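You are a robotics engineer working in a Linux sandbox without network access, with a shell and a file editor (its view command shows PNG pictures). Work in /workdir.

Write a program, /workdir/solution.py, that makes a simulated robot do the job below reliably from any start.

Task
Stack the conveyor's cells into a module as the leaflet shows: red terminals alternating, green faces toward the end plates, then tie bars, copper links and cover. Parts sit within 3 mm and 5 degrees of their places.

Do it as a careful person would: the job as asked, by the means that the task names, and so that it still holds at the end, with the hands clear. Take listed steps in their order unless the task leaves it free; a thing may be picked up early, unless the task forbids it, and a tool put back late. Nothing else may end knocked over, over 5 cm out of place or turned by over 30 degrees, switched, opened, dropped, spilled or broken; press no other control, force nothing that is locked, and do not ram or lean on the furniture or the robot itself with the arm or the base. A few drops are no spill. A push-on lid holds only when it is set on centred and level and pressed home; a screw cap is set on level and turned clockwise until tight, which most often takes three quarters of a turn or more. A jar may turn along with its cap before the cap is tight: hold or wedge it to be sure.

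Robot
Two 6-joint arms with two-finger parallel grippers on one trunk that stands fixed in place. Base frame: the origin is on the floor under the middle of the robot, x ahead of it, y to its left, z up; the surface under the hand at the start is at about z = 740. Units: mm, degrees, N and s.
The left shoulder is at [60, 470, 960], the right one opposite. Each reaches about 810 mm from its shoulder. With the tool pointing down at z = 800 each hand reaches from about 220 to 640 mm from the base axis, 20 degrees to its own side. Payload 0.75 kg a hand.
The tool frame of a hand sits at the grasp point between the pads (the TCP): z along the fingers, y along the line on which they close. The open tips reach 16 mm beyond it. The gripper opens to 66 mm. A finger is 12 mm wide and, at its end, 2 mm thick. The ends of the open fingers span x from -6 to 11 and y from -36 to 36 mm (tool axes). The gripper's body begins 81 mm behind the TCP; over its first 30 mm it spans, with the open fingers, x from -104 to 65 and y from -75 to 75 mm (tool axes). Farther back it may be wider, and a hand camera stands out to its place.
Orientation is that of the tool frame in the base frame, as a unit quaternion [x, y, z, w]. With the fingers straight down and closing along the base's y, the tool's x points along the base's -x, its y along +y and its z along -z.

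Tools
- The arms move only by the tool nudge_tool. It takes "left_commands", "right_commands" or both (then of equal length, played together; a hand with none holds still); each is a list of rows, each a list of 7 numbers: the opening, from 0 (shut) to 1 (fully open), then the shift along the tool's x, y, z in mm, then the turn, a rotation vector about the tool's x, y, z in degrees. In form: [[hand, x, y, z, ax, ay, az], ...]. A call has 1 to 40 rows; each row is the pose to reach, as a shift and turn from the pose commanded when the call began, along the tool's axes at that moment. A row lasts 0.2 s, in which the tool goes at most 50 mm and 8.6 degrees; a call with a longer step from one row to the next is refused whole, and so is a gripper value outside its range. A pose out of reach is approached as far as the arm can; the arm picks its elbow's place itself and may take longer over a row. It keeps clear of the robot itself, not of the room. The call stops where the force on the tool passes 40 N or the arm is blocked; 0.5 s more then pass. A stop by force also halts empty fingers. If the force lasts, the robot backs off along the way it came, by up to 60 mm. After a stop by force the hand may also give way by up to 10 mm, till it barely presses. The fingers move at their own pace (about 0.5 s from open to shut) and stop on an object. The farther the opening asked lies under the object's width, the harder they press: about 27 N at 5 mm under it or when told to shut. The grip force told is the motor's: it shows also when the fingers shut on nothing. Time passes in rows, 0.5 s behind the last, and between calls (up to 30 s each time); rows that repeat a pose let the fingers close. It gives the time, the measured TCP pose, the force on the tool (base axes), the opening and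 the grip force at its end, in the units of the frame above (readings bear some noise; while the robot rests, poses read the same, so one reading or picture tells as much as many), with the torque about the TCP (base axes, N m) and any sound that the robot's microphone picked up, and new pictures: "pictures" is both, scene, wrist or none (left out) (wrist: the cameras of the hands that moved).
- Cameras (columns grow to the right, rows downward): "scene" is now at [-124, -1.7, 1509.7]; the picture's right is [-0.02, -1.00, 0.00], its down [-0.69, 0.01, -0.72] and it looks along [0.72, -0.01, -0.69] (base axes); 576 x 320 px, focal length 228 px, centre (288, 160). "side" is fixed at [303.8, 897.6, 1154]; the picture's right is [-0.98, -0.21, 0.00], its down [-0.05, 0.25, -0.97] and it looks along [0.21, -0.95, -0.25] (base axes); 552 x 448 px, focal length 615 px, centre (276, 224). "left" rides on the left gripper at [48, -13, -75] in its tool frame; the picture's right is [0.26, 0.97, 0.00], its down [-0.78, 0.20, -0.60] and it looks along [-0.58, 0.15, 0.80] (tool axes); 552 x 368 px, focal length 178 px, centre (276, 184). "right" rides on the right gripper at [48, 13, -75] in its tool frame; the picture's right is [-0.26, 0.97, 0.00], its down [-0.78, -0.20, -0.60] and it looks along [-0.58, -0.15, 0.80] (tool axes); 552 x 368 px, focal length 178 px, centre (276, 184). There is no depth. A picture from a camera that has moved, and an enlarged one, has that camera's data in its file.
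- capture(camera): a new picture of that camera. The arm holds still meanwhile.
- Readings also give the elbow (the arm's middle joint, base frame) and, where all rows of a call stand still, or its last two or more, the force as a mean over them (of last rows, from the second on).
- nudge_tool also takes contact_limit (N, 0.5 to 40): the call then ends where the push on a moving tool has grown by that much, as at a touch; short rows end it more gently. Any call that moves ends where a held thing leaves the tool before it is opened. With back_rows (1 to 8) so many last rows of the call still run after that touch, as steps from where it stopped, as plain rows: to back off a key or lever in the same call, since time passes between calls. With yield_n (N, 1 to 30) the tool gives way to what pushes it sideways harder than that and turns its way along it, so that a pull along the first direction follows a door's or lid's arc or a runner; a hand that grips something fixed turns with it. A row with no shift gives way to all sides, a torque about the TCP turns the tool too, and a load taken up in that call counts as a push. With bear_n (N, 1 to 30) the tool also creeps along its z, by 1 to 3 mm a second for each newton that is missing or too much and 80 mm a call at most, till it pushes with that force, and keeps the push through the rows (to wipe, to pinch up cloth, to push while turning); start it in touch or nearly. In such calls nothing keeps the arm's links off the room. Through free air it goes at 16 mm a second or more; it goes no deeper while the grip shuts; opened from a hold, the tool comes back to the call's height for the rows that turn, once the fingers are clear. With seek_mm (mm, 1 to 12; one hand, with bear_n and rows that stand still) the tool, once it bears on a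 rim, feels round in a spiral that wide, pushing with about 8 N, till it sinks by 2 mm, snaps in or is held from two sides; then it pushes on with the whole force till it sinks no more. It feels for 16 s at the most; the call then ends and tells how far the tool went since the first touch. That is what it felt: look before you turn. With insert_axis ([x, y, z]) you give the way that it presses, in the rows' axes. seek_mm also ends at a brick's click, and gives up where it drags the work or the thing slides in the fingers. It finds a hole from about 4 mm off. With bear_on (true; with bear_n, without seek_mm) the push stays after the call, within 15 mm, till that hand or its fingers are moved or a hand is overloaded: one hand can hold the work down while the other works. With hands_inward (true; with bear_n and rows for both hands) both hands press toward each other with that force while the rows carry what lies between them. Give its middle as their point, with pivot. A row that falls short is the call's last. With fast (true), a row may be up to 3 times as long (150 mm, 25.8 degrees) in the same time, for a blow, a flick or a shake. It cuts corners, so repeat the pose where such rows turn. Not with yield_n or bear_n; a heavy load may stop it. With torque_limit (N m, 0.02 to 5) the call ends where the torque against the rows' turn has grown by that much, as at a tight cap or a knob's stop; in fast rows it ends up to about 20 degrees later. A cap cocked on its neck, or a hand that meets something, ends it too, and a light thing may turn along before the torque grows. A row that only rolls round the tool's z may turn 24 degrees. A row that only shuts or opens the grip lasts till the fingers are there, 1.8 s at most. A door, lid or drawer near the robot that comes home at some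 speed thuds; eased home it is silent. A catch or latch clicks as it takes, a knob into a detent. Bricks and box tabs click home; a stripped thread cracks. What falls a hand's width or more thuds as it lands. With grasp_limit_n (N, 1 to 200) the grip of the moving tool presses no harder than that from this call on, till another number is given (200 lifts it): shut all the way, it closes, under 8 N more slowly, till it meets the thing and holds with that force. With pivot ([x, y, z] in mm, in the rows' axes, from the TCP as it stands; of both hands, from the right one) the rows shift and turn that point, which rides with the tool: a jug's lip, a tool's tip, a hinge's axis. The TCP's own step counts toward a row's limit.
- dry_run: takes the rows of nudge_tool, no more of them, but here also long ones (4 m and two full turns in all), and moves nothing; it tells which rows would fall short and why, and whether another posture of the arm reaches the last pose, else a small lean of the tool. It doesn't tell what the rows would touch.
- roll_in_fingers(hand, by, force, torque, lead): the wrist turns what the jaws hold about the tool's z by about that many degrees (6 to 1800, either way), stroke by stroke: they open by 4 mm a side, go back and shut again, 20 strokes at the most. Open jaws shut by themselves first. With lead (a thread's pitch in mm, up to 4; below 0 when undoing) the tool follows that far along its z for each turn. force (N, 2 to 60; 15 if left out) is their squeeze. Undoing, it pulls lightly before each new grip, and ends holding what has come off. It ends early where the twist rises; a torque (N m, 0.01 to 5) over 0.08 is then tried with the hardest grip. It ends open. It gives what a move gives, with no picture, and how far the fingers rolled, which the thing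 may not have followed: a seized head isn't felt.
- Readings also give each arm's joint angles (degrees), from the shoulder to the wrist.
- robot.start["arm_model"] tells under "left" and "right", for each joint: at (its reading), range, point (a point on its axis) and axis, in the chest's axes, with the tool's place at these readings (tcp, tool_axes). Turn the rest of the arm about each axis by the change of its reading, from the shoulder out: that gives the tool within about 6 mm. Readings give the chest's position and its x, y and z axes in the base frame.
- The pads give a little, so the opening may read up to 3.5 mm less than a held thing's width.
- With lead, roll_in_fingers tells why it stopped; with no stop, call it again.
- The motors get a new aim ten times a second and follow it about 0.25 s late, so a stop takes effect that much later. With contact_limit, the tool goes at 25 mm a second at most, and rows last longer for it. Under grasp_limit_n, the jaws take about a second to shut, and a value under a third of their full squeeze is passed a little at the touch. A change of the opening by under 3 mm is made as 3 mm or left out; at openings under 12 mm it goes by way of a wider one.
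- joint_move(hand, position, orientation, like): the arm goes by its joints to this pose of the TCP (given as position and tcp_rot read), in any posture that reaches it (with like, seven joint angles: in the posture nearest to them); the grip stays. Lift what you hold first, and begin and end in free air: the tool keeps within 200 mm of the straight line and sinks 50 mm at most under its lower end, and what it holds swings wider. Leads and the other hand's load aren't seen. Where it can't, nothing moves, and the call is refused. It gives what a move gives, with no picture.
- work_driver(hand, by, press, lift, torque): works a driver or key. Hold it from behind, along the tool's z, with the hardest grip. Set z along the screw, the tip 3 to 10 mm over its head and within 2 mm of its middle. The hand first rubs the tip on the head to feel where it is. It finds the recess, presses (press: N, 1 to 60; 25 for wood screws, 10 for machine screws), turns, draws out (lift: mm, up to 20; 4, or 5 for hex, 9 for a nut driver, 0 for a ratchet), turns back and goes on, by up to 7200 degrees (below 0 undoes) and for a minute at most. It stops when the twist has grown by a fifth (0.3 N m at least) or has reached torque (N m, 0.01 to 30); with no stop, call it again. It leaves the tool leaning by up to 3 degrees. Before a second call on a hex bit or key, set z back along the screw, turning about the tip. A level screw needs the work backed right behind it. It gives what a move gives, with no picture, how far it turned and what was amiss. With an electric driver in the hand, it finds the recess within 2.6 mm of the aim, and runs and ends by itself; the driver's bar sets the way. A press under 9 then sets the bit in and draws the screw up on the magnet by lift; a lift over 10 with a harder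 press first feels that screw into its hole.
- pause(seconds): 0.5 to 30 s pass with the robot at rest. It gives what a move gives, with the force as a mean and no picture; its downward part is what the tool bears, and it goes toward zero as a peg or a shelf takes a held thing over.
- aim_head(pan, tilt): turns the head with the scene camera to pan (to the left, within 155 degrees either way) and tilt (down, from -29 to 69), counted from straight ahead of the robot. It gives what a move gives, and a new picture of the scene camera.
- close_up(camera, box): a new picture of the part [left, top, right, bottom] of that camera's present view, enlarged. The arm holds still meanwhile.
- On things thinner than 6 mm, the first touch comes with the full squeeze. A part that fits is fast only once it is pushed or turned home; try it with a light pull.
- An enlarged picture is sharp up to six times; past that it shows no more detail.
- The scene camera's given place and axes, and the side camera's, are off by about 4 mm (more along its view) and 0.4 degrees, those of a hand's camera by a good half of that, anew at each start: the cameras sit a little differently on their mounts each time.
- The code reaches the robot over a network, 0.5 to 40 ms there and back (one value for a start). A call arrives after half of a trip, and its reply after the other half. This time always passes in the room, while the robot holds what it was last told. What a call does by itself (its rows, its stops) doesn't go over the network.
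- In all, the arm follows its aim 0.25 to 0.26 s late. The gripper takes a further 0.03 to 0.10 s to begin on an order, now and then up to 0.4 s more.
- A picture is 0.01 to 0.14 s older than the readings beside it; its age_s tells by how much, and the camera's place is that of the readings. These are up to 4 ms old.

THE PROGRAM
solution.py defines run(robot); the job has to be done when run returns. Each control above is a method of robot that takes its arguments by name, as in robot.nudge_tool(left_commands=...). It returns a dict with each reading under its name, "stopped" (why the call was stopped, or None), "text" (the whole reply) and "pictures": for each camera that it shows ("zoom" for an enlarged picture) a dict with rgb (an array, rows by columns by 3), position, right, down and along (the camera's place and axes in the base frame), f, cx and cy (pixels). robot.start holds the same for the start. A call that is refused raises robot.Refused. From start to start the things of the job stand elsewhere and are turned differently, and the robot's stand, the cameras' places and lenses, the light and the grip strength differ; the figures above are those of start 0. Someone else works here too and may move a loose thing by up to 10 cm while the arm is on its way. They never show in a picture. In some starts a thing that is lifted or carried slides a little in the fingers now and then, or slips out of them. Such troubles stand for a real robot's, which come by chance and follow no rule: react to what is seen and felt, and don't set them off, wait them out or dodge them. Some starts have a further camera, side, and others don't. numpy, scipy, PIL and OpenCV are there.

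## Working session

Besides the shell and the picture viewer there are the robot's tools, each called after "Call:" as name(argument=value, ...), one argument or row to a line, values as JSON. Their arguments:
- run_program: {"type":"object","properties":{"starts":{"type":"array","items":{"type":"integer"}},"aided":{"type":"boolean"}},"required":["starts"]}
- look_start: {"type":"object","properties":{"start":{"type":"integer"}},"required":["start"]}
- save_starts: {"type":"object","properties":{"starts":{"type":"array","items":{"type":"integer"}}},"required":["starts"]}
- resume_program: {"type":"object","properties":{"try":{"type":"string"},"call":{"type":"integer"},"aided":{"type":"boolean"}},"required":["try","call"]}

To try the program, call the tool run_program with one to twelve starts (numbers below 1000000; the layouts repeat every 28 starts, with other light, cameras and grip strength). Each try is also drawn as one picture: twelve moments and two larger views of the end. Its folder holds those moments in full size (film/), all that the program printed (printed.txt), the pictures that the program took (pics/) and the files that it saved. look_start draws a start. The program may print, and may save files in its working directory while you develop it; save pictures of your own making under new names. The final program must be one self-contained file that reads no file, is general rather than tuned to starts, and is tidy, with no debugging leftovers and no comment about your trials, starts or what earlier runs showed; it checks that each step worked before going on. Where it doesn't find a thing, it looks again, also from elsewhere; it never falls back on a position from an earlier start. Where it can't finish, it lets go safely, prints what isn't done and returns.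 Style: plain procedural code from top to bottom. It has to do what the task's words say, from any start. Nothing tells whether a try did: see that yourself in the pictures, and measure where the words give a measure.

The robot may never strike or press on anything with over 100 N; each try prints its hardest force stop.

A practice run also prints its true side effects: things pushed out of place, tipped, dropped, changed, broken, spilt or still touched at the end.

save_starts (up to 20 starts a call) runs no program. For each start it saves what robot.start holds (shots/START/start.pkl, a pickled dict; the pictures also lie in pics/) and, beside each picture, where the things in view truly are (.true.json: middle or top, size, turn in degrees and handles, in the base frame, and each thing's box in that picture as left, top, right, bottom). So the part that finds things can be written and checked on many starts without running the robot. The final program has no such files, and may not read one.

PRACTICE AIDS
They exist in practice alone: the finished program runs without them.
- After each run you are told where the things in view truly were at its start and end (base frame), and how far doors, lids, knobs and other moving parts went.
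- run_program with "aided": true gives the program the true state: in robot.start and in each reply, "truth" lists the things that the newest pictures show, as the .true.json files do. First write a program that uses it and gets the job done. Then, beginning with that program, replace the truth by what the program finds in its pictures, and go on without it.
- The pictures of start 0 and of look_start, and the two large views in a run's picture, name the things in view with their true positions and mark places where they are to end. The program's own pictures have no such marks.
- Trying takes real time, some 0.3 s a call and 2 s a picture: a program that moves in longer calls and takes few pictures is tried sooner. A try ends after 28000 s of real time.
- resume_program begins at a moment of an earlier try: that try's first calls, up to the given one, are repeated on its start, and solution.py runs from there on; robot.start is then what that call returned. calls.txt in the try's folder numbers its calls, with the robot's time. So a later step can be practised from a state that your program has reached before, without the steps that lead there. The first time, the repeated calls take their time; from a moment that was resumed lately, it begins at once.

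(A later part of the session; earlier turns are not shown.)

Call:
run_program(
  starts=[192],
  aided=false,
)

```text
start 192: the program ran to its end; ended at 1936 s after 1276 calls; force stops 0; side effects: none; picture: runs/054_start192/film.png
truly, at the start (base frame, mm): green-faced short cell middle [333.0, 167.0, 842.0], turned -180.0 degrees; short cell middle [405.0, 167.0, 842.0], turned -180.0 degrees; short cell middle [477.0, 167.0, 842.0], turned -180.0 degrees; short cell middle [549.0, 167.0, 842.0], turned -180.0 degrees; short cell middle [333.0, 333.0, 842.0], turned -180.0 degrees; short cell middle [405.0, 333.0, 842.0], turned -180.0 degrees; short cell middle [549.0, 333.0, 842.0], turned -180.0 degrees; green-faced short cell middle [477.0, 333.0, 842.0], turned -180.0 degrees; eared end plate middle [658.0, -207.0, 802.0], turned -10.0 degrees; tie bar middle [386.0, -442.0, 745.0], turned -87.0 degrees; eared end plate middle [650.0, -21.0, 802.0], turned -16.0 degrees; tie bar middle [470.0, -490.0, 745.0], turned -87.0 degrees; copper link middle [287.0, -150.0, 745.0], turned 21.0 degrees; copper link middle [308.0, -381.0, 745.0], turned -65.0 degrees; copper link middle [409.0, -650.0, 745.0], turned 48.0 degrees; copper link middle [344.0, -688.0, 745.0], turned -8.0 degrees
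truly, at the end (base frame, mm): green-faced short cell middle [452.0, -234.0, 816.0], turned -90.0 degrees; short cell middle [453.0, -208.0, 816.0], turned 89.0 degrees; short cell middle [454.0, -181.0, 816.0], turned -91.0 degrees; short cell middle [453.0, -154.0, 816.0], turned 89.0 degrees; short cell middle [452.0, -128.0, 816.0], turned -91.0 degrees; short cell middle [454.0, -100.0, 816.0], turned 89.0 degrees; short cell middle [453.0, -74.0, 816.0], turned -91.0 degrees; green-faced short cell middle [452.0, -47.0, 816.0], turned 89.0 degrees; eared end plate middle [453.0, -24.0, 826.0], turned -90.0 degrees; tie bar middle [479.0, -140.0, 861.0], turned -89.0 degrees; eared end plate middle [454.0, -257.0, 826.0], turned -90.0 degrees; tie bar middle [427.0, -140.0, 861.0], turned -90.0 degrees; copper link middle [510.0, -61.0, 864.0], turned 92.0 degrees; copper link middle [510.0, -168.0, 864.0], turned -88.0 degrees; copper link middle [397.0, -140.0, 864.0], turned 91.0 degrees; copper link middle [397.0, -193.0, 864.0], turned -93.0 degrees
carry: the end plate does not go in
set_down: the spot is taken
Part 1 of 20 is in its place: end plate.
Part 2 of 20 is in its place: cell.
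Part 3 of 20 is in its place: cell.
Part 4 of 20 is in its place: cell.
Part 5 of 20 is in its place: cell.
Part 6 of 20 is in its place: cell.
Part 7 of 20 is in its place: cell.
Part 8 of 20 is in its place: cell.
Part 9 of 20 is in its place: cell.
Part 10 of 20 is in its place: end plate.
Part 11 of 20 is in its place: tie bar.
Part 12 of 20 is in its place: tie bar.
Part 13 of 20 is in its place: copper link.
Part 14 of 20 is in its place: copper link.
Part 15 of 20 is in its place: copper link.
Part 16 of 20 is in its place: copper link.
Part 17 of 20 is in its place: copper link.
Part 18 of 20 is in its place: copper link.
Part 19 of 20 is in its place: copper link.
Part 20 of 20 is in its place: cover.
```

```bash
cd /workdir && ls runs/054_start192/film | head -30; ls -d runs/053*; python3 - <<'E'
from PIL import Image
import glob
fs=sorted(glob.glob('runs/053_start*/film.png'))
print([ (f,Image.open(f).size) for f in fs])
E
```

```text
00_0s.png
01_49s.png
02_121s.png
03_192s.png
04_307s.png
05_430s.png
06_673s.png
07_936s.png
08_1153s.png
09_1347s.png
10_1658s.png
11_1936s.png
runs/053_start182
runs/053_start183
runs/053_start184
runs/053_start185
runs/053_start186
runs/053_start187
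runs/053_start188
runs/053_start189
runs/053_start190
runs/053_start191
[('runs/053_start182/film.png', (1280, 1000)), ('runs/053_start183/film.png', (1280, 1000)), ('runs/053_start184/film.png', (1280, 1000)), ('runs/053_start185/film.png', (1280, 1000)), ('runs/053_start186/film.png', (1280, 1000)), ('runs/053_start187/film.png', (1280, 1000)), ('runs/053_start188/film.png', (1280, 1000)), ('runs/053_start189/film.png', (1280, 1000)), ('runs/053_start190/film.png', (1280, 1000)), ('runs/053_start191/film.png', (1280, 1000))]
```

View /workdir/runs/054_start192/film.png

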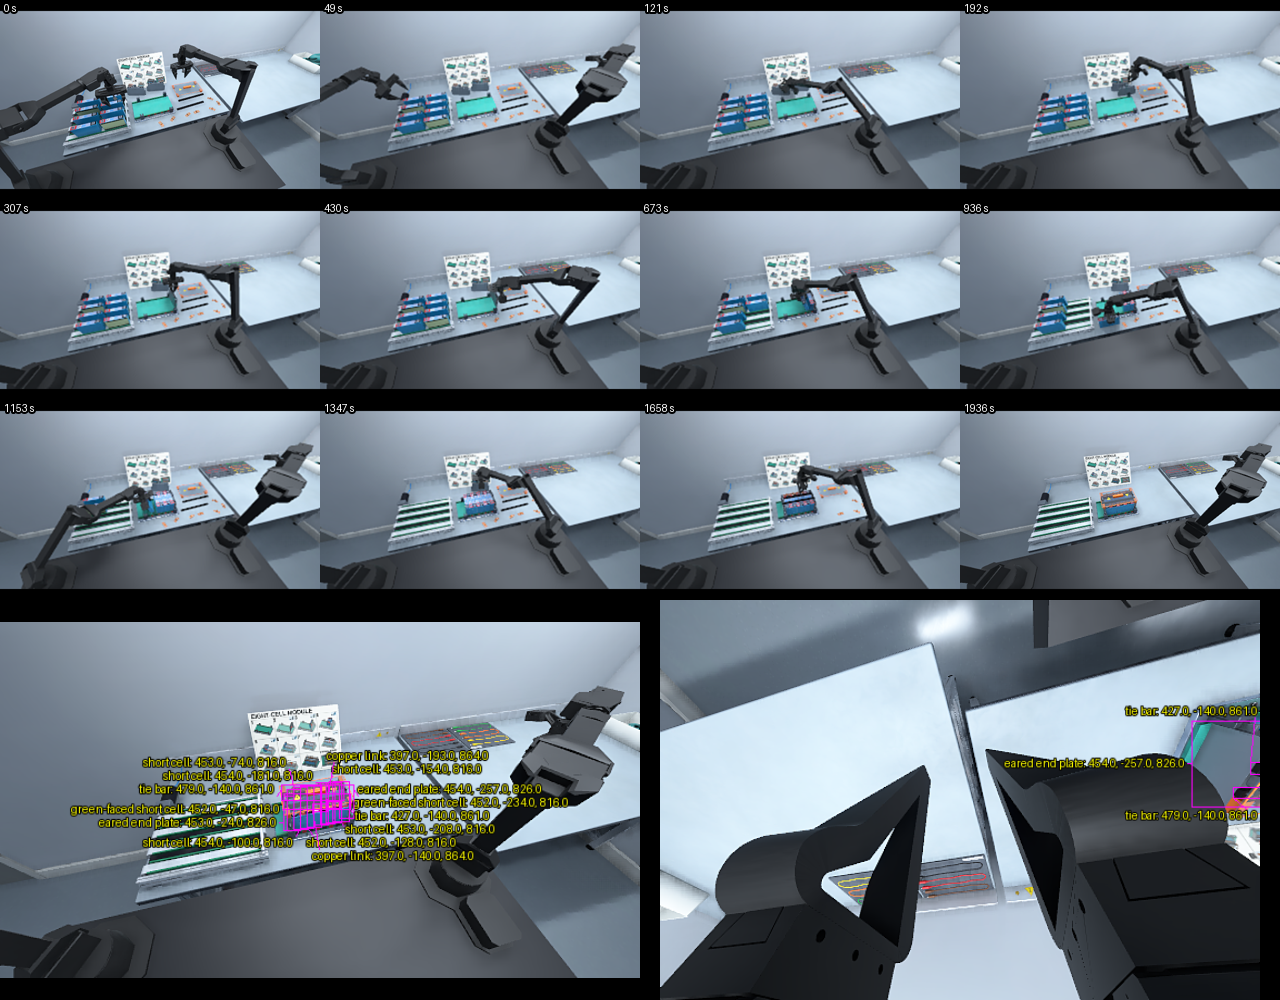

